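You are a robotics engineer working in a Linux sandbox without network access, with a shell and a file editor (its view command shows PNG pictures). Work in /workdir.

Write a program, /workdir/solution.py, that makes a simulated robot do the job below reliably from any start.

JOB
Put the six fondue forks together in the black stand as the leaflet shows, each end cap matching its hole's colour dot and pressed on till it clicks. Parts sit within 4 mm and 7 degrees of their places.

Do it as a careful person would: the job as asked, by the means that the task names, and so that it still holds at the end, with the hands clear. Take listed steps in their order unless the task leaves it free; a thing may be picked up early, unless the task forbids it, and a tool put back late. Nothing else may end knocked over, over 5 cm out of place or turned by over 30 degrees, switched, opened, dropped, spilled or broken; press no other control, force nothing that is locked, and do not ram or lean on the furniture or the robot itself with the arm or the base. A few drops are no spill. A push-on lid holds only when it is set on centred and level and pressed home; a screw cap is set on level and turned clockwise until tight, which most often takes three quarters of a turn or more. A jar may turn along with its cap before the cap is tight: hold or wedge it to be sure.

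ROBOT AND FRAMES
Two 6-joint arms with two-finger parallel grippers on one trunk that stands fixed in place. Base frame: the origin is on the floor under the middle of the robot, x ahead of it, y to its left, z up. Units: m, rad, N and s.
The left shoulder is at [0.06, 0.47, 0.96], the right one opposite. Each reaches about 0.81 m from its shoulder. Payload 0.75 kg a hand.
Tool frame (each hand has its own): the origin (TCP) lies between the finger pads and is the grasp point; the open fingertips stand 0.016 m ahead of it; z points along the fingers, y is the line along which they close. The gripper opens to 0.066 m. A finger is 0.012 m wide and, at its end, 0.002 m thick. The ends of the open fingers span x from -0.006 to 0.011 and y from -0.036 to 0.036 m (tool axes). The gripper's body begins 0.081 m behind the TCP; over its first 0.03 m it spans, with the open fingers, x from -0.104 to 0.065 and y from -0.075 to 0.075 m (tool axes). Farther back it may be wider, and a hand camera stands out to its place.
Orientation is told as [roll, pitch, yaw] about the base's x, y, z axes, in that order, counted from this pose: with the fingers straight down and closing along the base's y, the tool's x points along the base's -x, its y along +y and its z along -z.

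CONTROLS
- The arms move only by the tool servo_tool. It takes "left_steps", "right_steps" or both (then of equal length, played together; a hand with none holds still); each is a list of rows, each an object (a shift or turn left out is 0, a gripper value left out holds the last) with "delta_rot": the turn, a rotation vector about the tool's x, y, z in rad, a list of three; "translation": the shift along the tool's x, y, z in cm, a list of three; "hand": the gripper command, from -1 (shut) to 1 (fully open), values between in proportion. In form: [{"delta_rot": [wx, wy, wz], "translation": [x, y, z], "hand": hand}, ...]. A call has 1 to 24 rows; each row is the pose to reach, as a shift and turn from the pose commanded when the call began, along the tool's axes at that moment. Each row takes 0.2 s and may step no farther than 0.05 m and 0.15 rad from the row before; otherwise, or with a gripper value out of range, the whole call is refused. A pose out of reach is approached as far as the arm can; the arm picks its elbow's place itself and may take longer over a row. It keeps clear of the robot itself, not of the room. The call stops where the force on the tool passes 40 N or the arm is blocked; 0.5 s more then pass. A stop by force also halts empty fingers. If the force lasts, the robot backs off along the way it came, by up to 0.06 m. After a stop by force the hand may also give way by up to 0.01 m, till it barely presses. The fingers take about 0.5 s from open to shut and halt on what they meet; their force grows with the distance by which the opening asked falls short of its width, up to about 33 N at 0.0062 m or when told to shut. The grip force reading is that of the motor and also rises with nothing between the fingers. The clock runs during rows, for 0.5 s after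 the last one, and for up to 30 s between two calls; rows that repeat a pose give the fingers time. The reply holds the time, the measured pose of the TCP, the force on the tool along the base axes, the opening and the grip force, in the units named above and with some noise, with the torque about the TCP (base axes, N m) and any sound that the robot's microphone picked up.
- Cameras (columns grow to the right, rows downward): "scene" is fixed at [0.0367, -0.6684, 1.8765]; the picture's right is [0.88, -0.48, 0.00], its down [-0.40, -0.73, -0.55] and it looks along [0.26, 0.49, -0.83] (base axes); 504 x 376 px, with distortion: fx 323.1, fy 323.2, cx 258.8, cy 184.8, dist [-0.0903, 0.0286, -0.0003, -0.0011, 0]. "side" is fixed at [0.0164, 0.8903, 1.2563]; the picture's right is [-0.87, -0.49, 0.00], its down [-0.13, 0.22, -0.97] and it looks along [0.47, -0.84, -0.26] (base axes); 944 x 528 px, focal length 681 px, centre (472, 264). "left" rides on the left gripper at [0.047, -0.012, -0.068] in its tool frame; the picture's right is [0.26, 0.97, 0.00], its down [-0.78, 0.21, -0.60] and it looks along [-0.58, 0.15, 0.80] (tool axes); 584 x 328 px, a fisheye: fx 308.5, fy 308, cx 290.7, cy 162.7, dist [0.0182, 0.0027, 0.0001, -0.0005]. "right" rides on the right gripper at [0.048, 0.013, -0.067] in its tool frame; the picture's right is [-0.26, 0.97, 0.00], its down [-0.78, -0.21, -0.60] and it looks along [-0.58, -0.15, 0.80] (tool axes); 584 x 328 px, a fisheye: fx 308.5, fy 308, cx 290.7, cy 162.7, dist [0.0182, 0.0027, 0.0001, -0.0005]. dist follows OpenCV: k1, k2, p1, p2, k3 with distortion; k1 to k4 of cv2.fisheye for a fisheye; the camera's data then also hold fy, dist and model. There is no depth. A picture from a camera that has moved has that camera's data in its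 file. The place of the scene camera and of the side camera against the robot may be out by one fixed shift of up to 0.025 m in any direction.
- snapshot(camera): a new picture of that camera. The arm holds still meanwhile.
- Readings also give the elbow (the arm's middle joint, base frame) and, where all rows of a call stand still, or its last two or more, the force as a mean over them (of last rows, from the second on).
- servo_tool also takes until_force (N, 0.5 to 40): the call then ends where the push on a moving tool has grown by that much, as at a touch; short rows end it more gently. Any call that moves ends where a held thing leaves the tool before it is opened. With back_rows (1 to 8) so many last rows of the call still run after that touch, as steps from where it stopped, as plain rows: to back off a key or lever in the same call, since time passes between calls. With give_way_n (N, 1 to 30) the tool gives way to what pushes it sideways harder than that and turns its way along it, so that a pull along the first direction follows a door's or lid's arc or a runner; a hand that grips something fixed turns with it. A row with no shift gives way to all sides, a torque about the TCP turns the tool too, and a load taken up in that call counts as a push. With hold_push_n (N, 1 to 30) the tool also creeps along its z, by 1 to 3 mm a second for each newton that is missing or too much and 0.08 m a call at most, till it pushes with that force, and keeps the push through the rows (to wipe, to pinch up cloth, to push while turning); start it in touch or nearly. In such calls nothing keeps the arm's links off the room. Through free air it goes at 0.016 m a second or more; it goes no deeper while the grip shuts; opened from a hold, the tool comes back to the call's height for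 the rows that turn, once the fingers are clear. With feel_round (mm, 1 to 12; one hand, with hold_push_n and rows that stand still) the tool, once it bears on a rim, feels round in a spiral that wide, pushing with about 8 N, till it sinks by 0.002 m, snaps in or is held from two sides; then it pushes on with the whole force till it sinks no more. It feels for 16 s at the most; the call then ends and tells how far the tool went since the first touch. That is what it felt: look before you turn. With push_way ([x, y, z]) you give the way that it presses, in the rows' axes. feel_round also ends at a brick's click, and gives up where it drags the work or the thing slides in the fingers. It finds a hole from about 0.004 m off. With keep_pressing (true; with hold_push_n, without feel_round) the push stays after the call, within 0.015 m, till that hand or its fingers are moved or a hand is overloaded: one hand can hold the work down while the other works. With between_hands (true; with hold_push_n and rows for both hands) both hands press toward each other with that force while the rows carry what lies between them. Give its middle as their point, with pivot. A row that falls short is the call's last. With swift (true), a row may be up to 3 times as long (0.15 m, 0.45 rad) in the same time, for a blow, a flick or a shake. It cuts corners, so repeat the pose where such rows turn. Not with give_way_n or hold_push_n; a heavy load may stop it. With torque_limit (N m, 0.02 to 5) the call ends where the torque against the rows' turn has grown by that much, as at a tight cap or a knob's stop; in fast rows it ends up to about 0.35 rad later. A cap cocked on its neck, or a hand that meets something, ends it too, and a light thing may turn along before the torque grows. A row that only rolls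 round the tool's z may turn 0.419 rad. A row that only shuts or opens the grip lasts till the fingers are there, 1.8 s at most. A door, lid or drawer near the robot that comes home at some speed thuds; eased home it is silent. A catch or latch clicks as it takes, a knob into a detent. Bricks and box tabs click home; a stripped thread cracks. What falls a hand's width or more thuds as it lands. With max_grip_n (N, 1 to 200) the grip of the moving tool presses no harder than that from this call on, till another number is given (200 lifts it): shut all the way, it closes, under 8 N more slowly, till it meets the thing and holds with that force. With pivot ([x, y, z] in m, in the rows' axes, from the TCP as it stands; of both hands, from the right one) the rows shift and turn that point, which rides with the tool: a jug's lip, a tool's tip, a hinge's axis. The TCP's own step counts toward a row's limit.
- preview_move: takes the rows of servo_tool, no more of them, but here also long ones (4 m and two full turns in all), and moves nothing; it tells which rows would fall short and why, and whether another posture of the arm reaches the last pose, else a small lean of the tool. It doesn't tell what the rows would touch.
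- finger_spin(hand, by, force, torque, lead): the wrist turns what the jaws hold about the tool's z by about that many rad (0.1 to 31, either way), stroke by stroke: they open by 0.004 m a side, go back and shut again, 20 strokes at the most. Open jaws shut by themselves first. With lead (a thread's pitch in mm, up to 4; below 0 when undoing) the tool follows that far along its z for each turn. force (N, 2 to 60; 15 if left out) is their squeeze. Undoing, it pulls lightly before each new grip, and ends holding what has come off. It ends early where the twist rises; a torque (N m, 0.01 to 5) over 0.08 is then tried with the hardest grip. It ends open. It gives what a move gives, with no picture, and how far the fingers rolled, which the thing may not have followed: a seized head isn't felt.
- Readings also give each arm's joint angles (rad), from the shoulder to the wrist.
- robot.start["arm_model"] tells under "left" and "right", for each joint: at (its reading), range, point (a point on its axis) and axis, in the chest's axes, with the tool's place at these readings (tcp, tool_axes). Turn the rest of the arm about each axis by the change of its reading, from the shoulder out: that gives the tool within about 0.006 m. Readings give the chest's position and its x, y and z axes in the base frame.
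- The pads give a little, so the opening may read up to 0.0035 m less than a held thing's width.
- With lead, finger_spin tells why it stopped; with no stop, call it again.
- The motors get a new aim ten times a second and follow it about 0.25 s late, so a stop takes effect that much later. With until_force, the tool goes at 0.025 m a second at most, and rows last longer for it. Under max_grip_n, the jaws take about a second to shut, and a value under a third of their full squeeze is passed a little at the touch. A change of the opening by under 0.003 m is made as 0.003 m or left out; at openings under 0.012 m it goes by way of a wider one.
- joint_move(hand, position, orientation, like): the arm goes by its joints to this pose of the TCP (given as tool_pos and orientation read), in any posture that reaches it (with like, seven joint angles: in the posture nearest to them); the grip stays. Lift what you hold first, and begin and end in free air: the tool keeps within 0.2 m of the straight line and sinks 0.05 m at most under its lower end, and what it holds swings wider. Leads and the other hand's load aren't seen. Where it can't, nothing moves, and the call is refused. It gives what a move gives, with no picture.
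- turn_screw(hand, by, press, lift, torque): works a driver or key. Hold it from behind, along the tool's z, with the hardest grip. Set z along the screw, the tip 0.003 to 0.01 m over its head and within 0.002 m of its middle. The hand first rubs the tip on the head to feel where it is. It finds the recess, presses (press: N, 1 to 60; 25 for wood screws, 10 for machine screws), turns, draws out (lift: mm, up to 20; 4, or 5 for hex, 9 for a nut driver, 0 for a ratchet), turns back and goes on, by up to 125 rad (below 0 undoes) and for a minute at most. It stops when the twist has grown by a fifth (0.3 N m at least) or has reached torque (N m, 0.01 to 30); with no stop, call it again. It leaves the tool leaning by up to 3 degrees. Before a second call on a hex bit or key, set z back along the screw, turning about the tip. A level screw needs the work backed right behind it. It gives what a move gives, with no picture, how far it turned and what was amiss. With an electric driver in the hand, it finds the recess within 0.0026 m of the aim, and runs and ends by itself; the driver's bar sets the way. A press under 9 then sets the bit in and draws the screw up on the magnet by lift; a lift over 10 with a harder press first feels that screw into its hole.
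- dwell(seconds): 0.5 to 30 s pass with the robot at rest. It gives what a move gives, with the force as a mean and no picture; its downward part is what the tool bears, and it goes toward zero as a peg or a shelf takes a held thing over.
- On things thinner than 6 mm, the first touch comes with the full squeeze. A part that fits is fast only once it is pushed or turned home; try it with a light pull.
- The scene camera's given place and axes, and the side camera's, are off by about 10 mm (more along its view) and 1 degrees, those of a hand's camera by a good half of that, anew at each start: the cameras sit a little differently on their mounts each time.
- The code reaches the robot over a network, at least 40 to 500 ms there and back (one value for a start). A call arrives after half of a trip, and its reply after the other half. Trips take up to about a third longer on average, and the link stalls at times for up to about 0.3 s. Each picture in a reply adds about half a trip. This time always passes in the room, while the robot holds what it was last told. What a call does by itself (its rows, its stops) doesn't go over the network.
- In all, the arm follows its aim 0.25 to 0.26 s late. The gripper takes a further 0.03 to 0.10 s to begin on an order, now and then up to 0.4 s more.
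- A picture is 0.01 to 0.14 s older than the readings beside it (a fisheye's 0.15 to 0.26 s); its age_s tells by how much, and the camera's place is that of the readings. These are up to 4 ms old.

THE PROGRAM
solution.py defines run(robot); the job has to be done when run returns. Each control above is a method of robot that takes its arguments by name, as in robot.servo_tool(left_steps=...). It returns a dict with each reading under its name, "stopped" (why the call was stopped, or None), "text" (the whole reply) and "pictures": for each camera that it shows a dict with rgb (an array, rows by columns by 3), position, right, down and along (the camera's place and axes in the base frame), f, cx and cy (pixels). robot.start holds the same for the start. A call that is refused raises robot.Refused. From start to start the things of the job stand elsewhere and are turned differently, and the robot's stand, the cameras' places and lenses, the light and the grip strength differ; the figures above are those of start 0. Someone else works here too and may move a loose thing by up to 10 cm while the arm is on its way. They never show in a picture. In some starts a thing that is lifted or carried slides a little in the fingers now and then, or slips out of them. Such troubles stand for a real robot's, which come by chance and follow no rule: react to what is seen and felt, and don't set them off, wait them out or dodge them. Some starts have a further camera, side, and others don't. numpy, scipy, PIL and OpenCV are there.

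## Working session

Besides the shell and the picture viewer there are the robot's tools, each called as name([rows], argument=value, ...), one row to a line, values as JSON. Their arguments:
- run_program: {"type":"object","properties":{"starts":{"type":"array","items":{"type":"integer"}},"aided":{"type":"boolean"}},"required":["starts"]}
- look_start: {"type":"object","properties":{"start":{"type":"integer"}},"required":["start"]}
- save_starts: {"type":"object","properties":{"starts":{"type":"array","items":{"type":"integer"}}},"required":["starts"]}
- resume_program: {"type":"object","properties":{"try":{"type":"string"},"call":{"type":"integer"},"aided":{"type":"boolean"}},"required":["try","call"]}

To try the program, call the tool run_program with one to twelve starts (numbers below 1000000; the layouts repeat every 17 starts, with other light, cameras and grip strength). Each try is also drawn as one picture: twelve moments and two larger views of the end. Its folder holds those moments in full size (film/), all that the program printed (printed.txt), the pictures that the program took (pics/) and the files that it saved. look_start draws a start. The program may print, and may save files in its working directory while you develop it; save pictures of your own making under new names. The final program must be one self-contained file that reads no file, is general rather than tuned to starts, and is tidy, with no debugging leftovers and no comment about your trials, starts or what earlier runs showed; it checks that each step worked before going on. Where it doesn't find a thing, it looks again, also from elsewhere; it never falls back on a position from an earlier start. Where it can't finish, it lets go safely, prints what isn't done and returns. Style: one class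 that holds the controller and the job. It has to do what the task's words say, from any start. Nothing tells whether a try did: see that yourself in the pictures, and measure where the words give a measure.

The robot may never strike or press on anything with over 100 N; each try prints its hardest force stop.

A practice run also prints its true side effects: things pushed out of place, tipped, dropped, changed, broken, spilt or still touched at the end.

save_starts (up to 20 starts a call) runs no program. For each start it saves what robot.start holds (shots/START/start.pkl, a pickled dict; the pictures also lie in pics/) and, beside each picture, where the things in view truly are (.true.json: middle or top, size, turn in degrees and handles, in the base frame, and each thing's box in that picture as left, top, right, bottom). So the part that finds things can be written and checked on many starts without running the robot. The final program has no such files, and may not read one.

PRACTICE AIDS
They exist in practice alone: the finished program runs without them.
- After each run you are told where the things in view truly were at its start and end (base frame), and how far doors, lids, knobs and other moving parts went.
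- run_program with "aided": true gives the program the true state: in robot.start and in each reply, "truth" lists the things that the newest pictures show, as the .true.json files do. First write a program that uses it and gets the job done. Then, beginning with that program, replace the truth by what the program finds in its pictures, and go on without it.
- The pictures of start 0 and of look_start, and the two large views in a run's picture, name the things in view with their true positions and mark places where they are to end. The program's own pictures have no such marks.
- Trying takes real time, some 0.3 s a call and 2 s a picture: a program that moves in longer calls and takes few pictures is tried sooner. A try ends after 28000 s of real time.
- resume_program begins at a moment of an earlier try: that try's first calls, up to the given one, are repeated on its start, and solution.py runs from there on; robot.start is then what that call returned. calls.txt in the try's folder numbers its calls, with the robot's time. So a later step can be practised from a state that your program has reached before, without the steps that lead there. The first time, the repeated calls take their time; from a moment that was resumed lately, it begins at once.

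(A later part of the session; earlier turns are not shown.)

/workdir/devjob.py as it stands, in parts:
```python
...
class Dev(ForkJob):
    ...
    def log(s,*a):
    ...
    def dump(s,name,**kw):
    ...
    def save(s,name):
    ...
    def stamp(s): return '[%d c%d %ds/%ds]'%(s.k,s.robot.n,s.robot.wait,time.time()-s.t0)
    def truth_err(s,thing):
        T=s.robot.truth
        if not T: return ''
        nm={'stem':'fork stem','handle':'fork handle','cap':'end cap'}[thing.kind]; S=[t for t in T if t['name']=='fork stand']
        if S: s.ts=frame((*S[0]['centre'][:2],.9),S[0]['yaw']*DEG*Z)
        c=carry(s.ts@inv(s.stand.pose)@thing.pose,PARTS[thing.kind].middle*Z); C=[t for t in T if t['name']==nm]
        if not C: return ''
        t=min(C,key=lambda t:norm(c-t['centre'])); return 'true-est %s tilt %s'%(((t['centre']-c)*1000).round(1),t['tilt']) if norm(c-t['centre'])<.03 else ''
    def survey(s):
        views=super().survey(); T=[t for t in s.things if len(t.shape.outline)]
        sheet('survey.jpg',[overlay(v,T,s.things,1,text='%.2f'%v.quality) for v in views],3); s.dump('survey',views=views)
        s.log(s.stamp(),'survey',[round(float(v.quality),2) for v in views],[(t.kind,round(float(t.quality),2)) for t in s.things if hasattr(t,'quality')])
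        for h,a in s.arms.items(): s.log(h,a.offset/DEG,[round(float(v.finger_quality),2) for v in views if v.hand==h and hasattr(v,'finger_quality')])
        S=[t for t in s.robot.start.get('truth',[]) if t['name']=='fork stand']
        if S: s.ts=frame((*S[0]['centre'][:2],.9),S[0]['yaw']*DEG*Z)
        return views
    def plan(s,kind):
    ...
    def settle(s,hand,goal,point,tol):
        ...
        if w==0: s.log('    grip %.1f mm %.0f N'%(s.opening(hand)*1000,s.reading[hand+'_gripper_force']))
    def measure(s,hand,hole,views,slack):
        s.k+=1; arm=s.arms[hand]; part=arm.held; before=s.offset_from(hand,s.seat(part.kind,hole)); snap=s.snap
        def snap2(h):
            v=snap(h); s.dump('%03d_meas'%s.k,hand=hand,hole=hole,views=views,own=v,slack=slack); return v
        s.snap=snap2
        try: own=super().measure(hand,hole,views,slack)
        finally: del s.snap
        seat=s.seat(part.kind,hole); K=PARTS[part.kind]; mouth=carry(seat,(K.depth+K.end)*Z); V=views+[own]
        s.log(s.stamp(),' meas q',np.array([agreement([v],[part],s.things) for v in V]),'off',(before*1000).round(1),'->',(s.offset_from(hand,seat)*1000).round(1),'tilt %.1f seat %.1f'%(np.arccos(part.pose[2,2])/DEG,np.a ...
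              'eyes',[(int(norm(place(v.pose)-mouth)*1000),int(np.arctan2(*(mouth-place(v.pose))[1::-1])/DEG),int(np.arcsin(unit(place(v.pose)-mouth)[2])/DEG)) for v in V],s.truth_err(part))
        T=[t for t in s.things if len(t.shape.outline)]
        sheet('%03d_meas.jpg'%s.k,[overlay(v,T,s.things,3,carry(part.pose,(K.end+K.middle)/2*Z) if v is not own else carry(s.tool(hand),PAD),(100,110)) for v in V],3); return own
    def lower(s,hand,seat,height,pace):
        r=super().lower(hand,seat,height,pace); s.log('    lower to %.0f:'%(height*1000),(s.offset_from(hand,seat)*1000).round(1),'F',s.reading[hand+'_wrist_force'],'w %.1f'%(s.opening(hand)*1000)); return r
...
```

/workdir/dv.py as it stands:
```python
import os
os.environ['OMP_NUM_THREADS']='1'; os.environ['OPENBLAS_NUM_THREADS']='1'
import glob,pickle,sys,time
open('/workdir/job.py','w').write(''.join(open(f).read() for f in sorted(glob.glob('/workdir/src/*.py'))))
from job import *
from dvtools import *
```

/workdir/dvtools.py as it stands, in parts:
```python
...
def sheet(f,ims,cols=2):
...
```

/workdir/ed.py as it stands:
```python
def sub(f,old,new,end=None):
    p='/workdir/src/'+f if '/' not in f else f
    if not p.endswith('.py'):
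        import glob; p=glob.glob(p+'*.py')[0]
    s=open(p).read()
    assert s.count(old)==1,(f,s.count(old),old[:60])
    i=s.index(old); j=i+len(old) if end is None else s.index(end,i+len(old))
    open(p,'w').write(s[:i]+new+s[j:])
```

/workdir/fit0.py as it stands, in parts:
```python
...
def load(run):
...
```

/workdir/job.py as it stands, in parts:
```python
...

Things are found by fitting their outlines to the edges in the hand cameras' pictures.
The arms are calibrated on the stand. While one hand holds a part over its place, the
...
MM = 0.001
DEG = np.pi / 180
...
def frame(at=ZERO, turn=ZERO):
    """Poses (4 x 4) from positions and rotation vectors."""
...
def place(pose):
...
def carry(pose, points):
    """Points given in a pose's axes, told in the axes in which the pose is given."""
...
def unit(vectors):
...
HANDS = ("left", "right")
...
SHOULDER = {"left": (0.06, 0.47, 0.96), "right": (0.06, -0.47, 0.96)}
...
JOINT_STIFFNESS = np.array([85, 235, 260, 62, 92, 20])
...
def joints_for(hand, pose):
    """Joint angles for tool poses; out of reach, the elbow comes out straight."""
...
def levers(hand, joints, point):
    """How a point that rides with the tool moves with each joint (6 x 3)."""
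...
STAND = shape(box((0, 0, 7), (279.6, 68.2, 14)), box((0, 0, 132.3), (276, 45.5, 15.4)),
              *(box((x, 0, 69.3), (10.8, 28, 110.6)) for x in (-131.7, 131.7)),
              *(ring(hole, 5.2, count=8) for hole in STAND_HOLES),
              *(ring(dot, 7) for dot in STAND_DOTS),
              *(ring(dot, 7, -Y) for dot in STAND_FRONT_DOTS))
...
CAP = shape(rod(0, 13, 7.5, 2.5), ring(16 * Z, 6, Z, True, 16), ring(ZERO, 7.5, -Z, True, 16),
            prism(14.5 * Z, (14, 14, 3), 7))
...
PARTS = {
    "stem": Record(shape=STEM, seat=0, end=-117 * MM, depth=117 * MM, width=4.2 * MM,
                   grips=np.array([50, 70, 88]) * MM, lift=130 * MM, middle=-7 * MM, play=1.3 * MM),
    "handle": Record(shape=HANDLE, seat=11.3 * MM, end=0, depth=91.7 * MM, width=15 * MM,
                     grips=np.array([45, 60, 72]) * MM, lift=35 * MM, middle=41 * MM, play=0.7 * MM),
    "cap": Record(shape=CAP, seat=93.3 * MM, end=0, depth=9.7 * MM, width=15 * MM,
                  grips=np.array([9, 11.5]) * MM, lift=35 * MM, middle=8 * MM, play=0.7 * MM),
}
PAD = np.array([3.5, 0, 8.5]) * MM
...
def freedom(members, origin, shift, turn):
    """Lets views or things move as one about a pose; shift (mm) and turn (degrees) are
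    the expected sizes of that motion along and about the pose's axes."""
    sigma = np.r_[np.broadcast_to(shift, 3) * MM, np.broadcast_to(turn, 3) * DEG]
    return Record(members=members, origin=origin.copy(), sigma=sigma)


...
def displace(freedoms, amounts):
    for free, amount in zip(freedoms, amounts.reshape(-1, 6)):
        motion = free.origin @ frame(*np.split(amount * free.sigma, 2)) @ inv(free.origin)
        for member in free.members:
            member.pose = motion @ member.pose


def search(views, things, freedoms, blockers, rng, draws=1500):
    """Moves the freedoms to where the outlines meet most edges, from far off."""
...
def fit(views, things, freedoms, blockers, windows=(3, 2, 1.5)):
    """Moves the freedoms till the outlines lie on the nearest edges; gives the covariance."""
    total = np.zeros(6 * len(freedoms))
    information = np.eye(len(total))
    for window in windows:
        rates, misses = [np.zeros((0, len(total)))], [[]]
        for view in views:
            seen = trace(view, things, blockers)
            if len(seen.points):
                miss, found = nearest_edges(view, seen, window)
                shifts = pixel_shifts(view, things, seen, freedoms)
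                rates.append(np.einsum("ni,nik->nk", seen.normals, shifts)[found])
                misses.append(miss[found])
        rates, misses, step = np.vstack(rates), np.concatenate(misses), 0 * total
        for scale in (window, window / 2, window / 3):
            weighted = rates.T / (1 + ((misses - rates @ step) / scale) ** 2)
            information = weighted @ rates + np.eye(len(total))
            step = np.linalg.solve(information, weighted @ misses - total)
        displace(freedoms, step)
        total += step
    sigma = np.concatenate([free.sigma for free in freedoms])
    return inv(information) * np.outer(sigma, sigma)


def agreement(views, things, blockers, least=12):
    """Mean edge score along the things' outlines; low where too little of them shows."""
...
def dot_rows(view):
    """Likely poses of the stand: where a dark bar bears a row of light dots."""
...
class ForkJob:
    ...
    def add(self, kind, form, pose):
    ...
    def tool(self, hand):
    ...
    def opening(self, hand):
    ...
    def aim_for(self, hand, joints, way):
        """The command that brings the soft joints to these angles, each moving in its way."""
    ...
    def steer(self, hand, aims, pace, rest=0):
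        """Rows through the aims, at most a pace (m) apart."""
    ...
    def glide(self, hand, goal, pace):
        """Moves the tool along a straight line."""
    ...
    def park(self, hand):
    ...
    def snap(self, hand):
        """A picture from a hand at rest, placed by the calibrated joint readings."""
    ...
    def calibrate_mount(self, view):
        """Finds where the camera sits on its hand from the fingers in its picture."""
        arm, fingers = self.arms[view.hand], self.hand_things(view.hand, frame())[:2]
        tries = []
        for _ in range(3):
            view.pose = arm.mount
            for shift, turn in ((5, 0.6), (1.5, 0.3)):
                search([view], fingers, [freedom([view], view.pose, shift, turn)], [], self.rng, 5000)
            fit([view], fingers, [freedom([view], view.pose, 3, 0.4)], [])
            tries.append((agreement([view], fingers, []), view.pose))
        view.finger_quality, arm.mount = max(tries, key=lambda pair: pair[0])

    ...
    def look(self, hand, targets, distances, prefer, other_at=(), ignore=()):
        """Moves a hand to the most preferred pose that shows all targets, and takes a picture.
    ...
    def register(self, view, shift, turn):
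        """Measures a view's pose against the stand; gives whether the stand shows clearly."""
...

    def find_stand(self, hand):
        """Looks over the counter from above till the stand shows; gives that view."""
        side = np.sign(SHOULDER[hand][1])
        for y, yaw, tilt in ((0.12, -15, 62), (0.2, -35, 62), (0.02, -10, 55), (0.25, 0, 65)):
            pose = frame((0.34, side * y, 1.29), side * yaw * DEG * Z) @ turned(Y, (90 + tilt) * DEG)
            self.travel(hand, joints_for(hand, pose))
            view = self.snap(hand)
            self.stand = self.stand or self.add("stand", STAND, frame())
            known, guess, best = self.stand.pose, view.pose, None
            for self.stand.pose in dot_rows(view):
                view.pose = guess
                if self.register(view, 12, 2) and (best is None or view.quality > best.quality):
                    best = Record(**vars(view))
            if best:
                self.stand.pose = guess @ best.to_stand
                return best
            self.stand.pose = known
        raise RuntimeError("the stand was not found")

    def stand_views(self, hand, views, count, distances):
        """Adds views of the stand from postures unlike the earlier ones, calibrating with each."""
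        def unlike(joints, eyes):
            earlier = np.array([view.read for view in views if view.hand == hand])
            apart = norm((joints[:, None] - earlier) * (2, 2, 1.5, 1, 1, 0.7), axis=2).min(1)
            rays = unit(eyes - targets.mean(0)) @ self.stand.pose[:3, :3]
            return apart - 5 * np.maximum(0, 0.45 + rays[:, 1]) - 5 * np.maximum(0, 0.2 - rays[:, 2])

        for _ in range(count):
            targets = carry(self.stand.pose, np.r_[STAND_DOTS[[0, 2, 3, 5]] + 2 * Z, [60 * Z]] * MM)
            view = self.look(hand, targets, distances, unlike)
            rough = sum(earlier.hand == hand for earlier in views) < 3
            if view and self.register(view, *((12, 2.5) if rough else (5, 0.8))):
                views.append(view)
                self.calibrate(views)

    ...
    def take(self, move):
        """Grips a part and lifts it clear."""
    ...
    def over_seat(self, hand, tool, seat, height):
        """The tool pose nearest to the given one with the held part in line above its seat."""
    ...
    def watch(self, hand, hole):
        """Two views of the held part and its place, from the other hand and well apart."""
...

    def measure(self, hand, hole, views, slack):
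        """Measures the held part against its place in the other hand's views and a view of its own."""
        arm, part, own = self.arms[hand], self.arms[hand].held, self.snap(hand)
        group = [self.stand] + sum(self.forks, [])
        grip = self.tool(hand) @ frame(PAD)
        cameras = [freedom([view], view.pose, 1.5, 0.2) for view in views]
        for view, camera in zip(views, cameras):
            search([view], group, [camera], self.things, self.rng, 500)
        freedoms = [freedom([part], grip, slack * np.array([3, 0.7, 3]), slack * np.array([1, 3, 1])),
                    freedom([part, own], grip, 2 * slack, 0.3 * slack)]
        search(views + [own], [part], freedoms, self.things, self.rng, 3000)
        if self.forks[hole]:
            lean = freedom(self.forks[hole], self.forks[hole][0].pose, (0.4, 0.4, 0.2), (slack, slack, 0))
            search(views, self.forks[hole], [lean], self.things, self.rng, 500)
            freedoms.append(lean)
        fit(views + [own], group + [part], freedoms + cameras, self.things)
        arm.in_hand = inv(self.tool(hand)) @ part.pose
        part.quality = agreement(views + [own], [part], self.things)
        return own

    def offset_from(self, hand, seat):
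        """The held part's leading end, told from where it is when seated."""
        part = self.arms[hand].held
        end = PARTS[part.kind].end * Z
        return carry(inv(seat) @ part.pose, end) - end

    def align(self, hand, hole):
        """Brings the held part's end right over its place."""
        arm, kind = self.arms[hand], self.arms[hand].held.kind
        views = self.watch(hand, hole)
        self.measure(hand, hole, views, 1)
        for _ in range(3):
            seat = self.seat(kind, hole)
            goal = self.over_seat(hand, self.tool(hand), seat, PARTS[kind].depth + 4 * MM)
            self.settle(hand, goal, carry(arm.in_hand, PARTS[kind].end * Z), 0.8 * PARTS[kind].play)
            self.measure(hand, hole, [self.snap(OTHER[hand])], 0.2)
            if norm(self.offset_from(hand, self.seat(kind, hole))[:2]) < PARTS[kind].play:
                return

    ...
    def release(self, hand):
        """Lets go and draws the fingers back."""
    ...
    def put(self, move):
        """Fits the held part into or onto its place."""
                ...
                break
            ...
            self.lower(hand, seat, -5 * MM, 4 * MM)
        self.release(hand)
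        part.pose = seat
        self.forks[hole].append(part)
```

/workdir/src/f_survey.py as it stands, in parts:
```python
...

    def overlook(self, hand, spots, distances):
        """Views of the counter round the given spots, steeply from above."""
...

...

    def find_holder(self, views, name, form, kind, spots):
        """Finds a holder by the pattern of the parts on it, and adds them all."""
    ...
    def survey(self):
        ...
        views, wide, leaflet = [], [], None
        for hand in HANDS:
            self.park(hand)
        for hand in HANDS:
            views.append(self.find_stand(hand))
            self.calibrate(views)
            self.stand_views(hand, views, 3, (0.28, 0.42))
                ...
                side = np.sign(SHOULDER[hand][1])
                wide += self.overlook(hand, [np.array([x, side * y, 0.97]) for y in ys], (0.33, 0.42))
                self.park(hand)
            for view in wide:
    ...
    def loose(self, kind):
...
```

View /workdir/t.jpg

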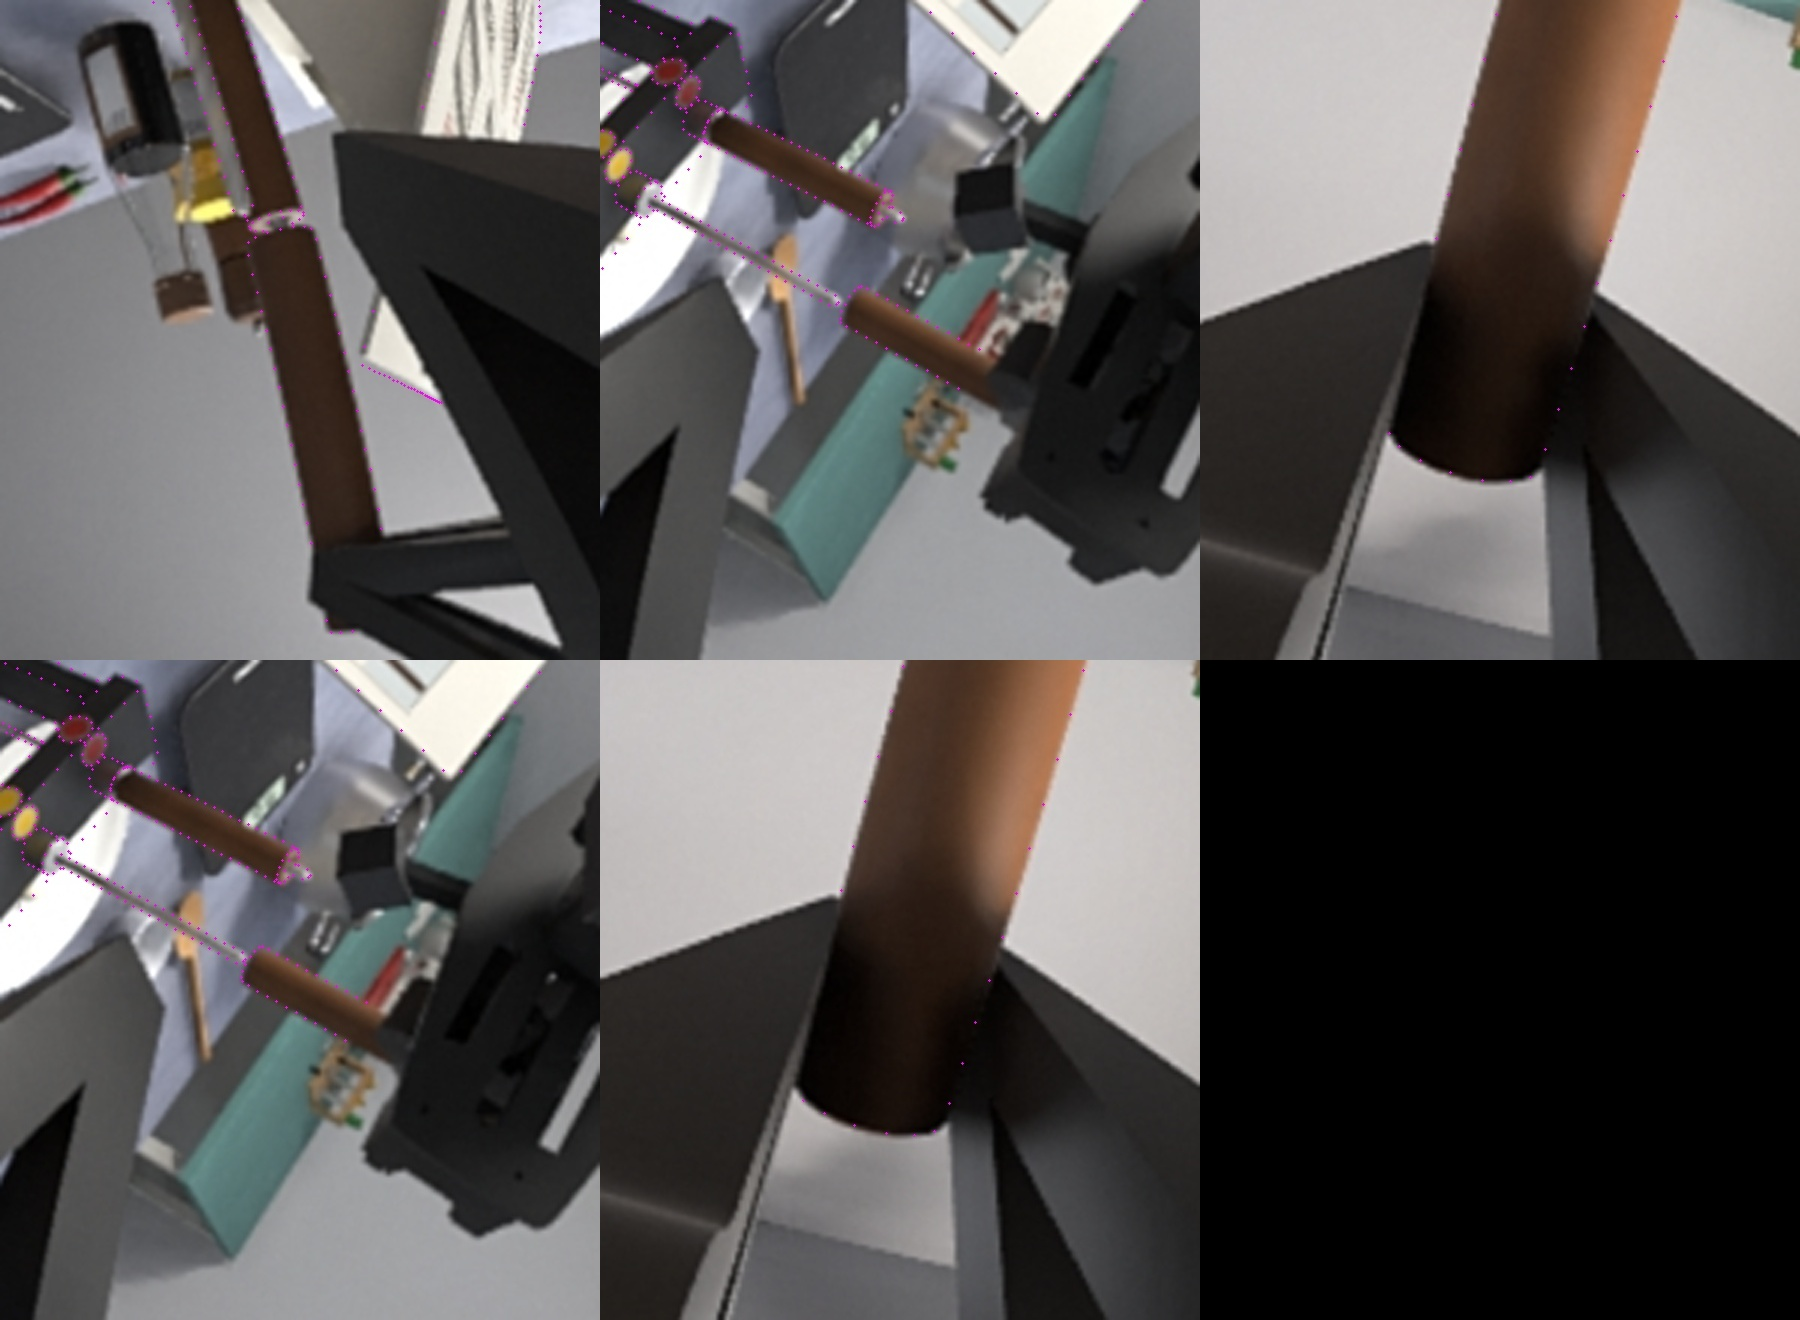

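```bash
cd /workdir && python3 - <<'E'
from dv import *
ims=[]
for k in range(17):
    S=pickle.load(open('shots/%d/start.pkl'%k,'rb')); p=S['pictures']['scene']
    import json
    T=json.load(open(glob.glob('shots/%d/pics/*scene.true.json'%k)[0])); T=T if isinstance(T,list) else T.get('things',T)
    b=[t for t in T if t['name']=='fork stand'][0]; bx=b['box'] if 'box' in b else [v for kk,v in b.items() if 'box' in kk][0]
    cx,cy=(bx[0]+bx[2])//2,(bx[1]+bx[3])//2
    x0,y0=int(np.clip(cx-85,0,504-150)),int(np.clip(cy-55,0,376-120))
    im=cv2.resize(p['rgb'][y0:y0+120,x0:x0+150],None,fx=2.5,fy=2.5,interpolation=cv2.INTER_CUBIC); cv2.putText(im,str(k),(4,14),0,.5,(0,255,0),1); ims.append(im)
    print(k,(np.array(b['centre'][:2])*1000).round(),[(np.array(t['centre'])*1000).round().astype(int).tolist()+[t.get('tilt')] for t in T if t['name']=='end cap'])
sheet('t.jpg',ims,5)
E
```

```text
0 [505. -10.] [[346, -11, 920, 0], [351, -95, 920, 0], [319, 186, 908, 0]]
1 [485.  93.] [[317, 78, 920, 0], [315, -6, 920, 0], [319, 254, 908, 0]]
2 [555. 140.] [[495, 132, 908, 0], [373, 46, 920, 0], [408, 310, 908, 0]]
3 [505.  40.] [[335, 41, 920, 0], [331, -30, 920, 0], [336, 253, 908, 0]]
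4 [503. 176.] [[346, 156, 920, 0], [333, 62, 920, 0], [330, 381, 908, 0]]
5 [514.  19.] [[436, 0, 908, 0], [292, -114, 908, 0], [342, 207, 908, 0]]
6 [574. 159.] [[395, 157, 920, 0], [560, -46, 908, 0], [362, 339, 908, 0]]
7 [505.  90.] [[340, 71, 920, 0], [499, -88, 908, 0], [329, 231, 908, 0]]
8 [512. 166.] [[435, 149, 908, 0], [300, 73, 908, 0], [341, 302, 908, 0]]
9 [482.   1.] [[351, -11, 920, 0], [407, -153, 908, 0], [307, 145, 908, 0]]
10 [505.  40.] [[351, 39, 920, 0], [306, -80, 908, 0], [294, 190, 908, 0]]
11 [557. 166.] [[382, 141, 920, 0], [428, 9, 908, 0], [364, 350, 908, 0]]
12 [505. 116.] [[367, 68, 920, 0], [364, -15, 920, 0], [309, 193, 908, 0]]
13 [ 505. -110.] [[355, -146, 920, 0], [327, -227, 907, 90], [323, 20, 908, 0]]
14 [506. 111.] [[358, 81, 920, 0], [358, -3, 920, 0], [318, 235, 908, 0]]
15 [503. -12.] [[351, -11, 920, 0], [385, -140, 908, 0], [321, 194, 908, 0]]
16 [499.  66.] [[349, 60, 920, 0], [350, -24, 920, 0], [303, 153, 908, 0]]
```

View /workdir/t.jpg

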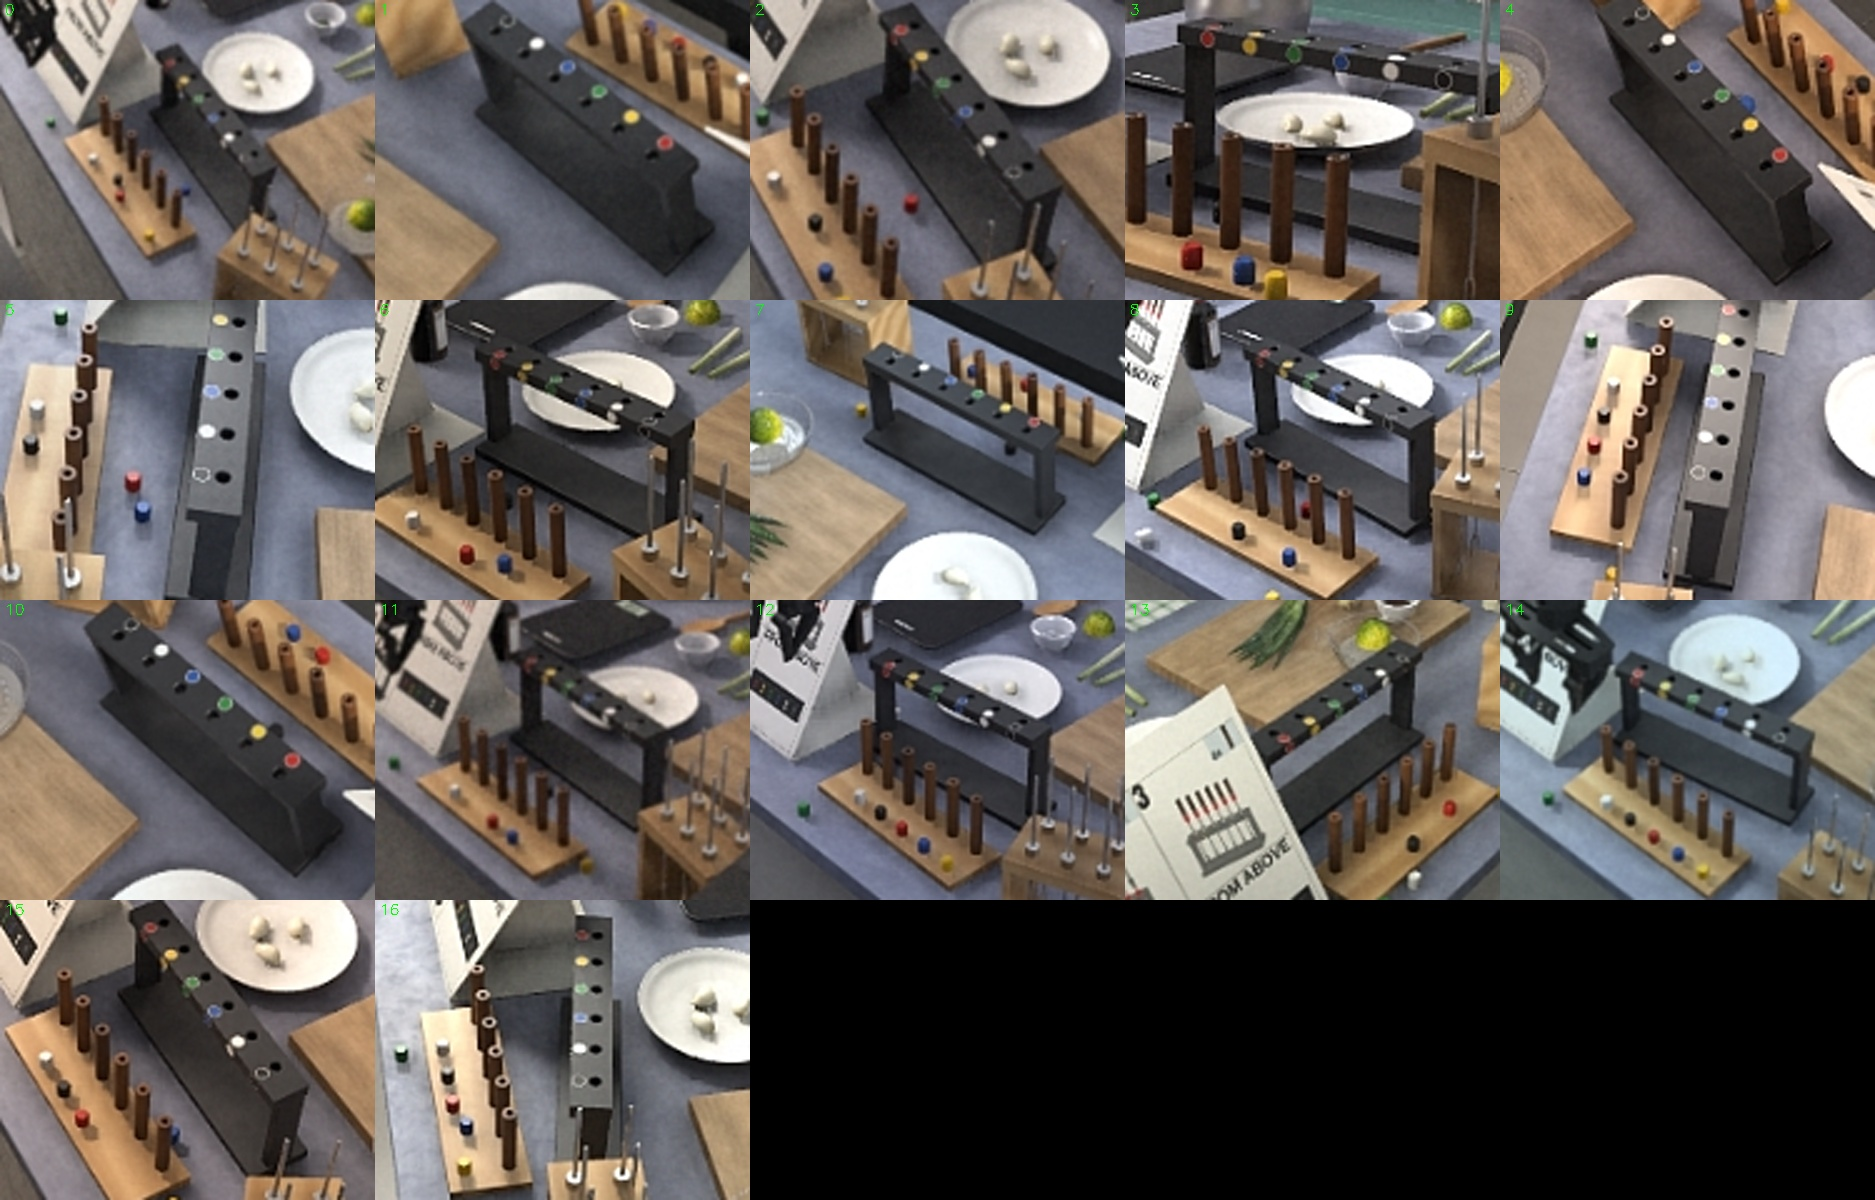

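View /workdir/runs/012_start0/survey.jpg

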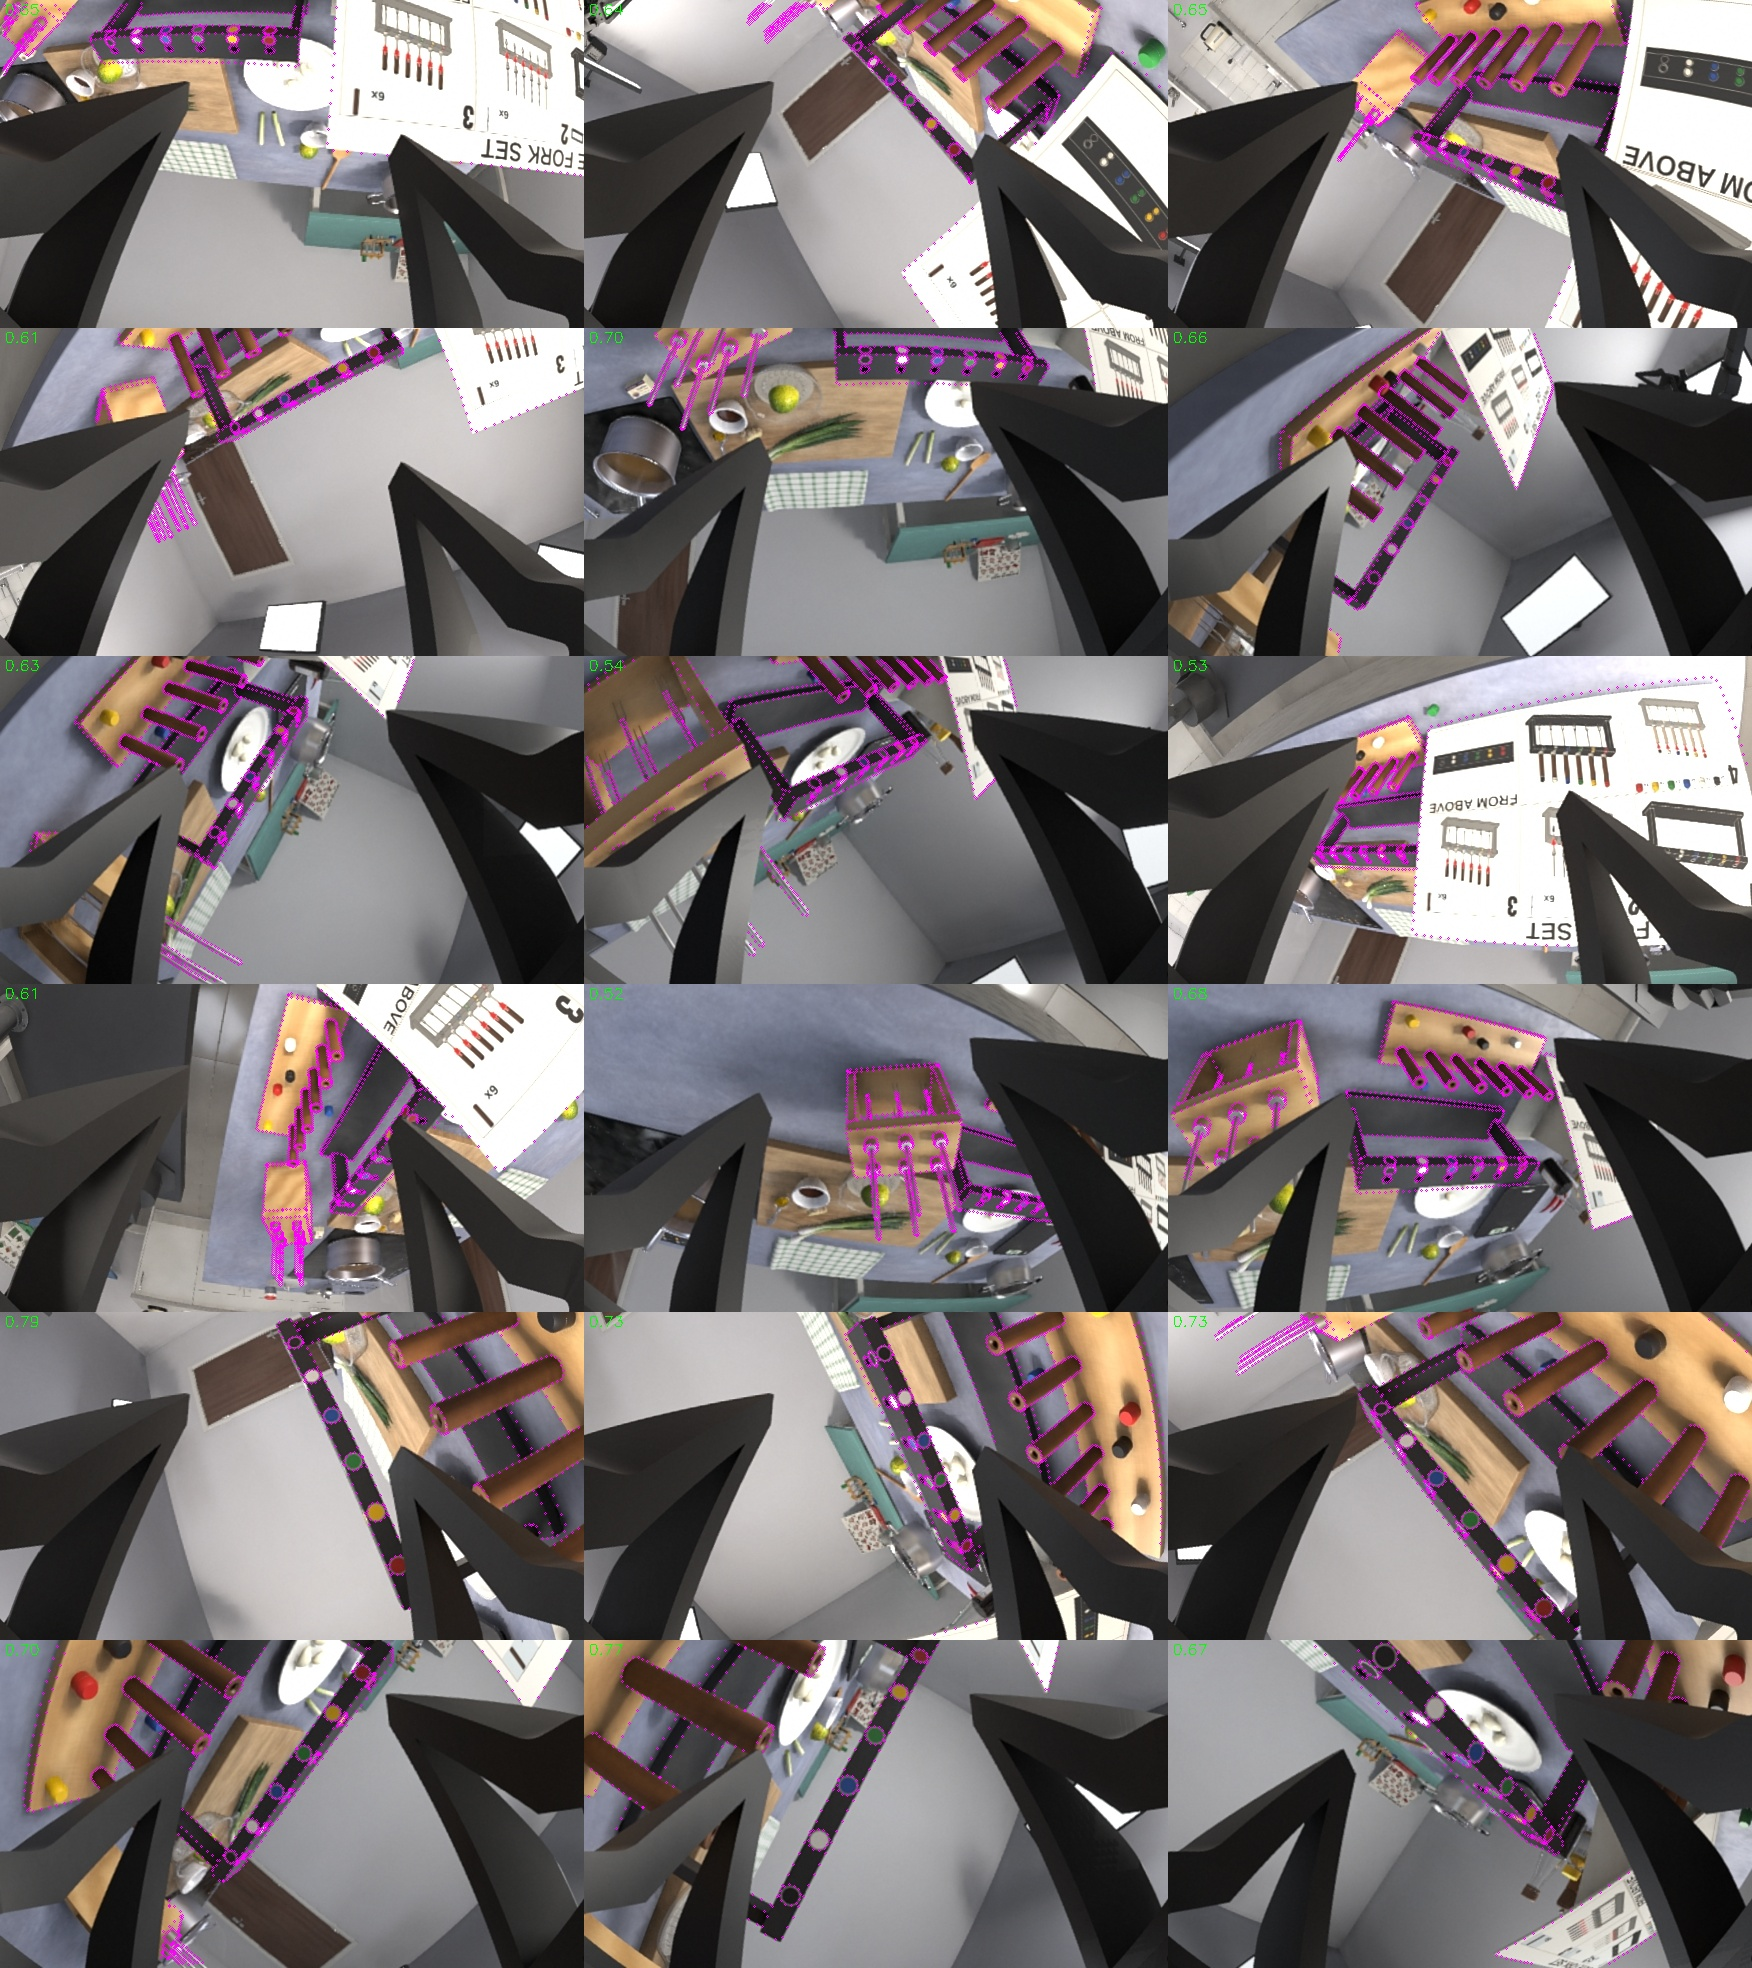

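```bash
cd /workdir && python3 - <<'E'
from ed import sub
# priors remember what a freedom has already been moved by
sub('c_','return Record(members=members, origin=origin.copy(), sigma=sigma)','return Record(members=members, origin=origin.copy(), sigma=sigma, used=np.zeros(6))')
sub('c_','''        for member in free.members:
            member.pose = motion @ member.pose
''','''        free.used = free.used + amount
        for member in free.members:
            member.pose = motion @ member.pose
''')
sub('c_','''    total = np.zeros(6 * len(freedoms))
    information''','''    total = np.concatenate([free.used for free in freedoms])
    information''')
sub('f_','''    def find_stand(self, hand):''','''    def find_stand(self, hand):
        """Looks over the counter from above till the stand shows; gives that view."""
        spots = [np.array([0.5, y, 1.02]) for y in (0.03, 0.18, -0.12, 0.33, -0.27)]
        if self.stand:
            spots.insert(0, carry(self.stand.pose, 0.12 * Z))
        else:
            self.stand = self.add("stand", STAND, frame())
        for spot in spots:
            view = self.overlook(hand, spot, (0.3, 0.42))
            if view:
                known, guess, best = self.stand.pose, view.pose, None
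                for self.stand.pose in dot_rows(view):
                    view.pose = guess
                    if self.register(view, 12, 2) and (best is None or view.quality > best.quality):
                        best = Record(**vars(view))
                self.stand.pose = guess @ best.to_stand if best else known
                if best:
                    return best
        raise RuntimeError("the stand was not found")

''',end='    def stand_views') if 'def find_stand' in open('src/f_survey.py').read() else sub('e_','''    def find_stand(self, hand):''','''    def find_stand(self, hand):
        """Looks over the counter from above till the stand shows; gives that view."""
        spots = [np.array([0.5, y, 1.02]) for y in (0.03, 0.18, -0.12, 0.33, -0.27)]
        if self.stand:
            spots.insert(0, carry(self.stand.pose, 0.12 * Z))
        else:
            self.stand = self.add("stand", STAND, frame())
        for spot in spots:
            view = self.overlook(hand, spot, (0.3, 0.42))
            if view:
                known, guess, best = self.stand.pose, view.pose, None
                for self.stand.pose in dot_rows(view):
                    view.pose = guess
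                    if self.register(view, 12, 2) and (best is None or view.quality > best.quality):
                        best = Record(**vars(view))
                self.stand.pose = guess @ best.to_stand if best else known
                if best:
                    return best
        raise RuntimeError("the stand was not found")

''',end='    def stand_views')
sub('f_','''    def overlook(self, hand, spots, distances):''','''    def overlook(self, hand, spot, distances, toward=(-0.6, 0, 0.8)):
        """A view of the counter round a spot, as nearly as may be from the given side."""
        def steep(joints, eyes):
            return unit(eyes - spot) @ toward - 0.02 * abs(joints - self.joints(hand)).max(1)

        patch = spot + distances[0] * np.array([-0.2 * X, 0.2 * X, -0.25 * Y, 0.25 * Y])
        return self.look(hand, patch, distances, steep, ignore=self.things)

''',end='    def find_holder')
sub('f_','''        for hand in HANDS:
            self.park(hand)
        for hand in HANDS:
            views.append(self.find_stand(hand))''','''        for hand in HANDS:
            self.park(hand)
            self.snap(hand)
        for hand in HANDS:
            views.append(self.find_stand(hand))''')
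sub('f_','''                wide += self.overlook(hand, [np.array([x, side * y, 0.97]) for y in ys], (0.33, 0.42))
''','''                spots = [np.array([x, side * y, 0.97]) for y in ys]
                wide += filter(None, [self.overlook(hand, spot, (0.33, 0.42)) for spot in spots])
''')
sub('g_','''    def measure(self, hand, hole, views, slack):''','''    def measure(self, hand, hole, views):
        """Measures the held part against its place in the other hand's views and a view of its own."""
        arm, part, own = self.arms[hand], self.arms[hand].held, self.snap(hand)
        fork, group = self.forks[hole], [self.stand] + sum(self.forks, [])
        grip = self.tool(hand) @ frame(PAD)
        cameras = [freedom([view], view.pose, 1.5, 0.2) for view in views]
        for view, camera in zip(views, cameras):
            search([view], group, [camera], self.things, self.rng, 500)
        freedoms = [freedom([part], grip, (3, 0.7, 3), (1, 3, 1)), freedom([part, own], grip, 2, 0.3)]
        search(views + [own], [part], freedoms, self.things, self.rng, 3000)
        if fork:
            freedoms.append(freedom(fork, fork[0].pose, (0.4, 0.4, 0.2), (1, 1, 0)))
            search(views, fork, freedoms[-1:], self.things, self.rng, 500)
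        fit(views + [own], group + [part], freedoms + cameras, self.things)
        arm.in_hand = inv(self.tool(hand)) @ part.pose
        part.quality = agreement(views + [own], [part], self.things)
        return own

''',end='    def offset_from')
sub('g_','''    def align(self, hand, hole):''','''    def enter(self, hand, hole):
        """Brings the held part's end right over its place and lowers it; gives whether it went on."""
        arm, kind = self.arms[hand], PARTS[self.arms[hand].held.kind]
        seat = self.seat(arm.held.kind, hole)
        goal = self.over_seat(hand, self.tool(hand), seat, kind.depth + 4 * MM)
        self.glide(hand, goal, 5 * MM)
        self.settle(hand, goal, carry(arm.in_hand, kind.end * Z), kind.play)
        if self.lower(hand, seat, kind.depth - 10 * MM, 3 * MM) < kind.depth - kind.bite:
            return True
        self.lower(hand, seat, kind.depth + 10 * MM, 5 * MM)
        return False

    def press(self, hand, seat):
        """Presses the held cap home, harder step by step and with the push kept along the fork."""
        part, aside = self.arms[hand].held, np.zeros(3)
        joints = joints_for(hand, self.over_seat(hand, self.tool(hand), seat, 0))
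        give = levers(hand, joints, place(part.pose)) / JOINT_STIFFNESS[:, None]
        for force in (4, 8, 12, 16, 20, 24, 28, 32):
            aim = self.aim_for(hand, joints, np.tanh(give @ -Z / 2e-4)) + give @ (aside - force * Z)
            self.steer(hand, [aim], 6 * MM, rest=2)
            drift = (place(part.pose) - place(seat)) * (1, 1, 0)
            aside -= 400 * drift
            self.log('      press', force, (self.offset_from(hand, seat) * 1000).round(1), 'F', self.reading[hand + '_wrist_force'], 'aside', aside, 'tilt %.1f' % (np.arccos(part.pose[2, 2]) / DEG), 'w', self.opening(hand))
            if 'click' in self.reading['text']:
                break

''',end='    def lower')
sub('g_','''        for _ in range(3):
            self.align(hand, hole)''','''        for attempt in range(6):
            if attempt % 2 == 0:
                self.measure(hand, hole, self.watch(hand, hole))
            if self.enter(hand, hole):
                break
        else:
            raise RuntimeError(f"a {part.kind} does not go onto its place")
        seat = self.seat(part.kind, hole)
        if part.kind == "cap":
            self.press(hand, seat)
        else:
            self.lower(hand, seat, 25 * MM, 8 * MM)
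            self.lower(hand, seat, -4 * MM, 4 * MM)
''',end='        self.release(hand)\n        part.pose')
sub('b_','play=1.3 * MM','play=1.0 * MM, bite=5 * MM')
sub('b_','middle=41 * MM, play=0.7 * MM','middle=41 * MM, play=0.5 * MM, bite=5 * MM')
sub('b_','middle=8 * MM, play=0.7 * MM','middle=8 * MM, play=0.5 * MM, bite=2 * MM')
D='/workdir/devjob.py'
sub(D,'def measure(s,hand,hole,views,slack):','def measure(s,hand,hole,views):')
sub(D,'own=v,slack=slack)','own=v)'); sub(D,'super().measure(hand,hole,views,slack)','super().measure(hand,hole,views)')
sub(D,"if hasattr(v,'finger_quality')])" if False else "        for h,a in s.arms.items(): s.log(h,a.offset/DEG,[round(float(v.finger_quality),2) for v in views if v.hand==h and hasattr(v,'finger_quality')])","        for h,a in s.arms.items(): s.log(h,a.offset/DEG)")
sub('e_','view.finger_quality, arm.mount = max(tries, key=lambda pair: pair[0])','arm.mount = max(tries, key=lambda pair: pair[0])[1]')
E
cat > solution.py <<'E'
import sys; sys.path.insert(0,'/workdir')
import os; os.environ['OMP_NUM_THREADS']='1'; os.environ['OPENBLAS_NUM_THREADS']='1'
from devjob import *
import traceback
def run(robot):
    job=Dev(robot)
    try:
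        job.survey(); job.save('s0')
        V=[]
        for hand in HANDS:
            side=np.sign(SHOULDER[hand][1])
            for x,y,tw in ((-.2*side,-.13,(-.5,0,.85)),(-.05*side,-.13,(-.4,.3*side,.85)),(-.17*side,-.03,(-.45,.2*side,.85))):
                v=job.overlook(hand,carry(job.stand.pose,np.array([x,y,0.01])),(.24,.33),tw)
                if v: V.append(v)
            job.park(hand)
        job.dump('capviews',views=V)
        red=[t for t in robot.start['truth'] if t['name']=='end cap'][0]
        job.forks[1:]=[[None]*3]*5 if False else job.forks[1:]
        for k,kind in enumerate(('stem','handle','cap')):
            if kind=='cap':
                c=job.add('cap',CAP,job.stand.pose@inv(job.ts)@frame(np.array(red['centre'])-8*MM*Z)); c.hole=[i for i,f in enumerate(job.forks) if f][0]
                job.things.remove(job.unexplored)
                for h in job.loose('handle'): pass
            move=job.plan(kind); job.take(move); job.save('t%d'%(k+1)); job.put(move); job.save('s%d'%(k+1))
        job.park(move.hand)
    except Exception: print(traceback.format_exc()[-400:])
    print(job.stamp())
E
python3 -c "import dv"; grep -n "def find_stand" src/*
```

```text
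src/e_looking.py:120:    def find_stand(self, hand):
```

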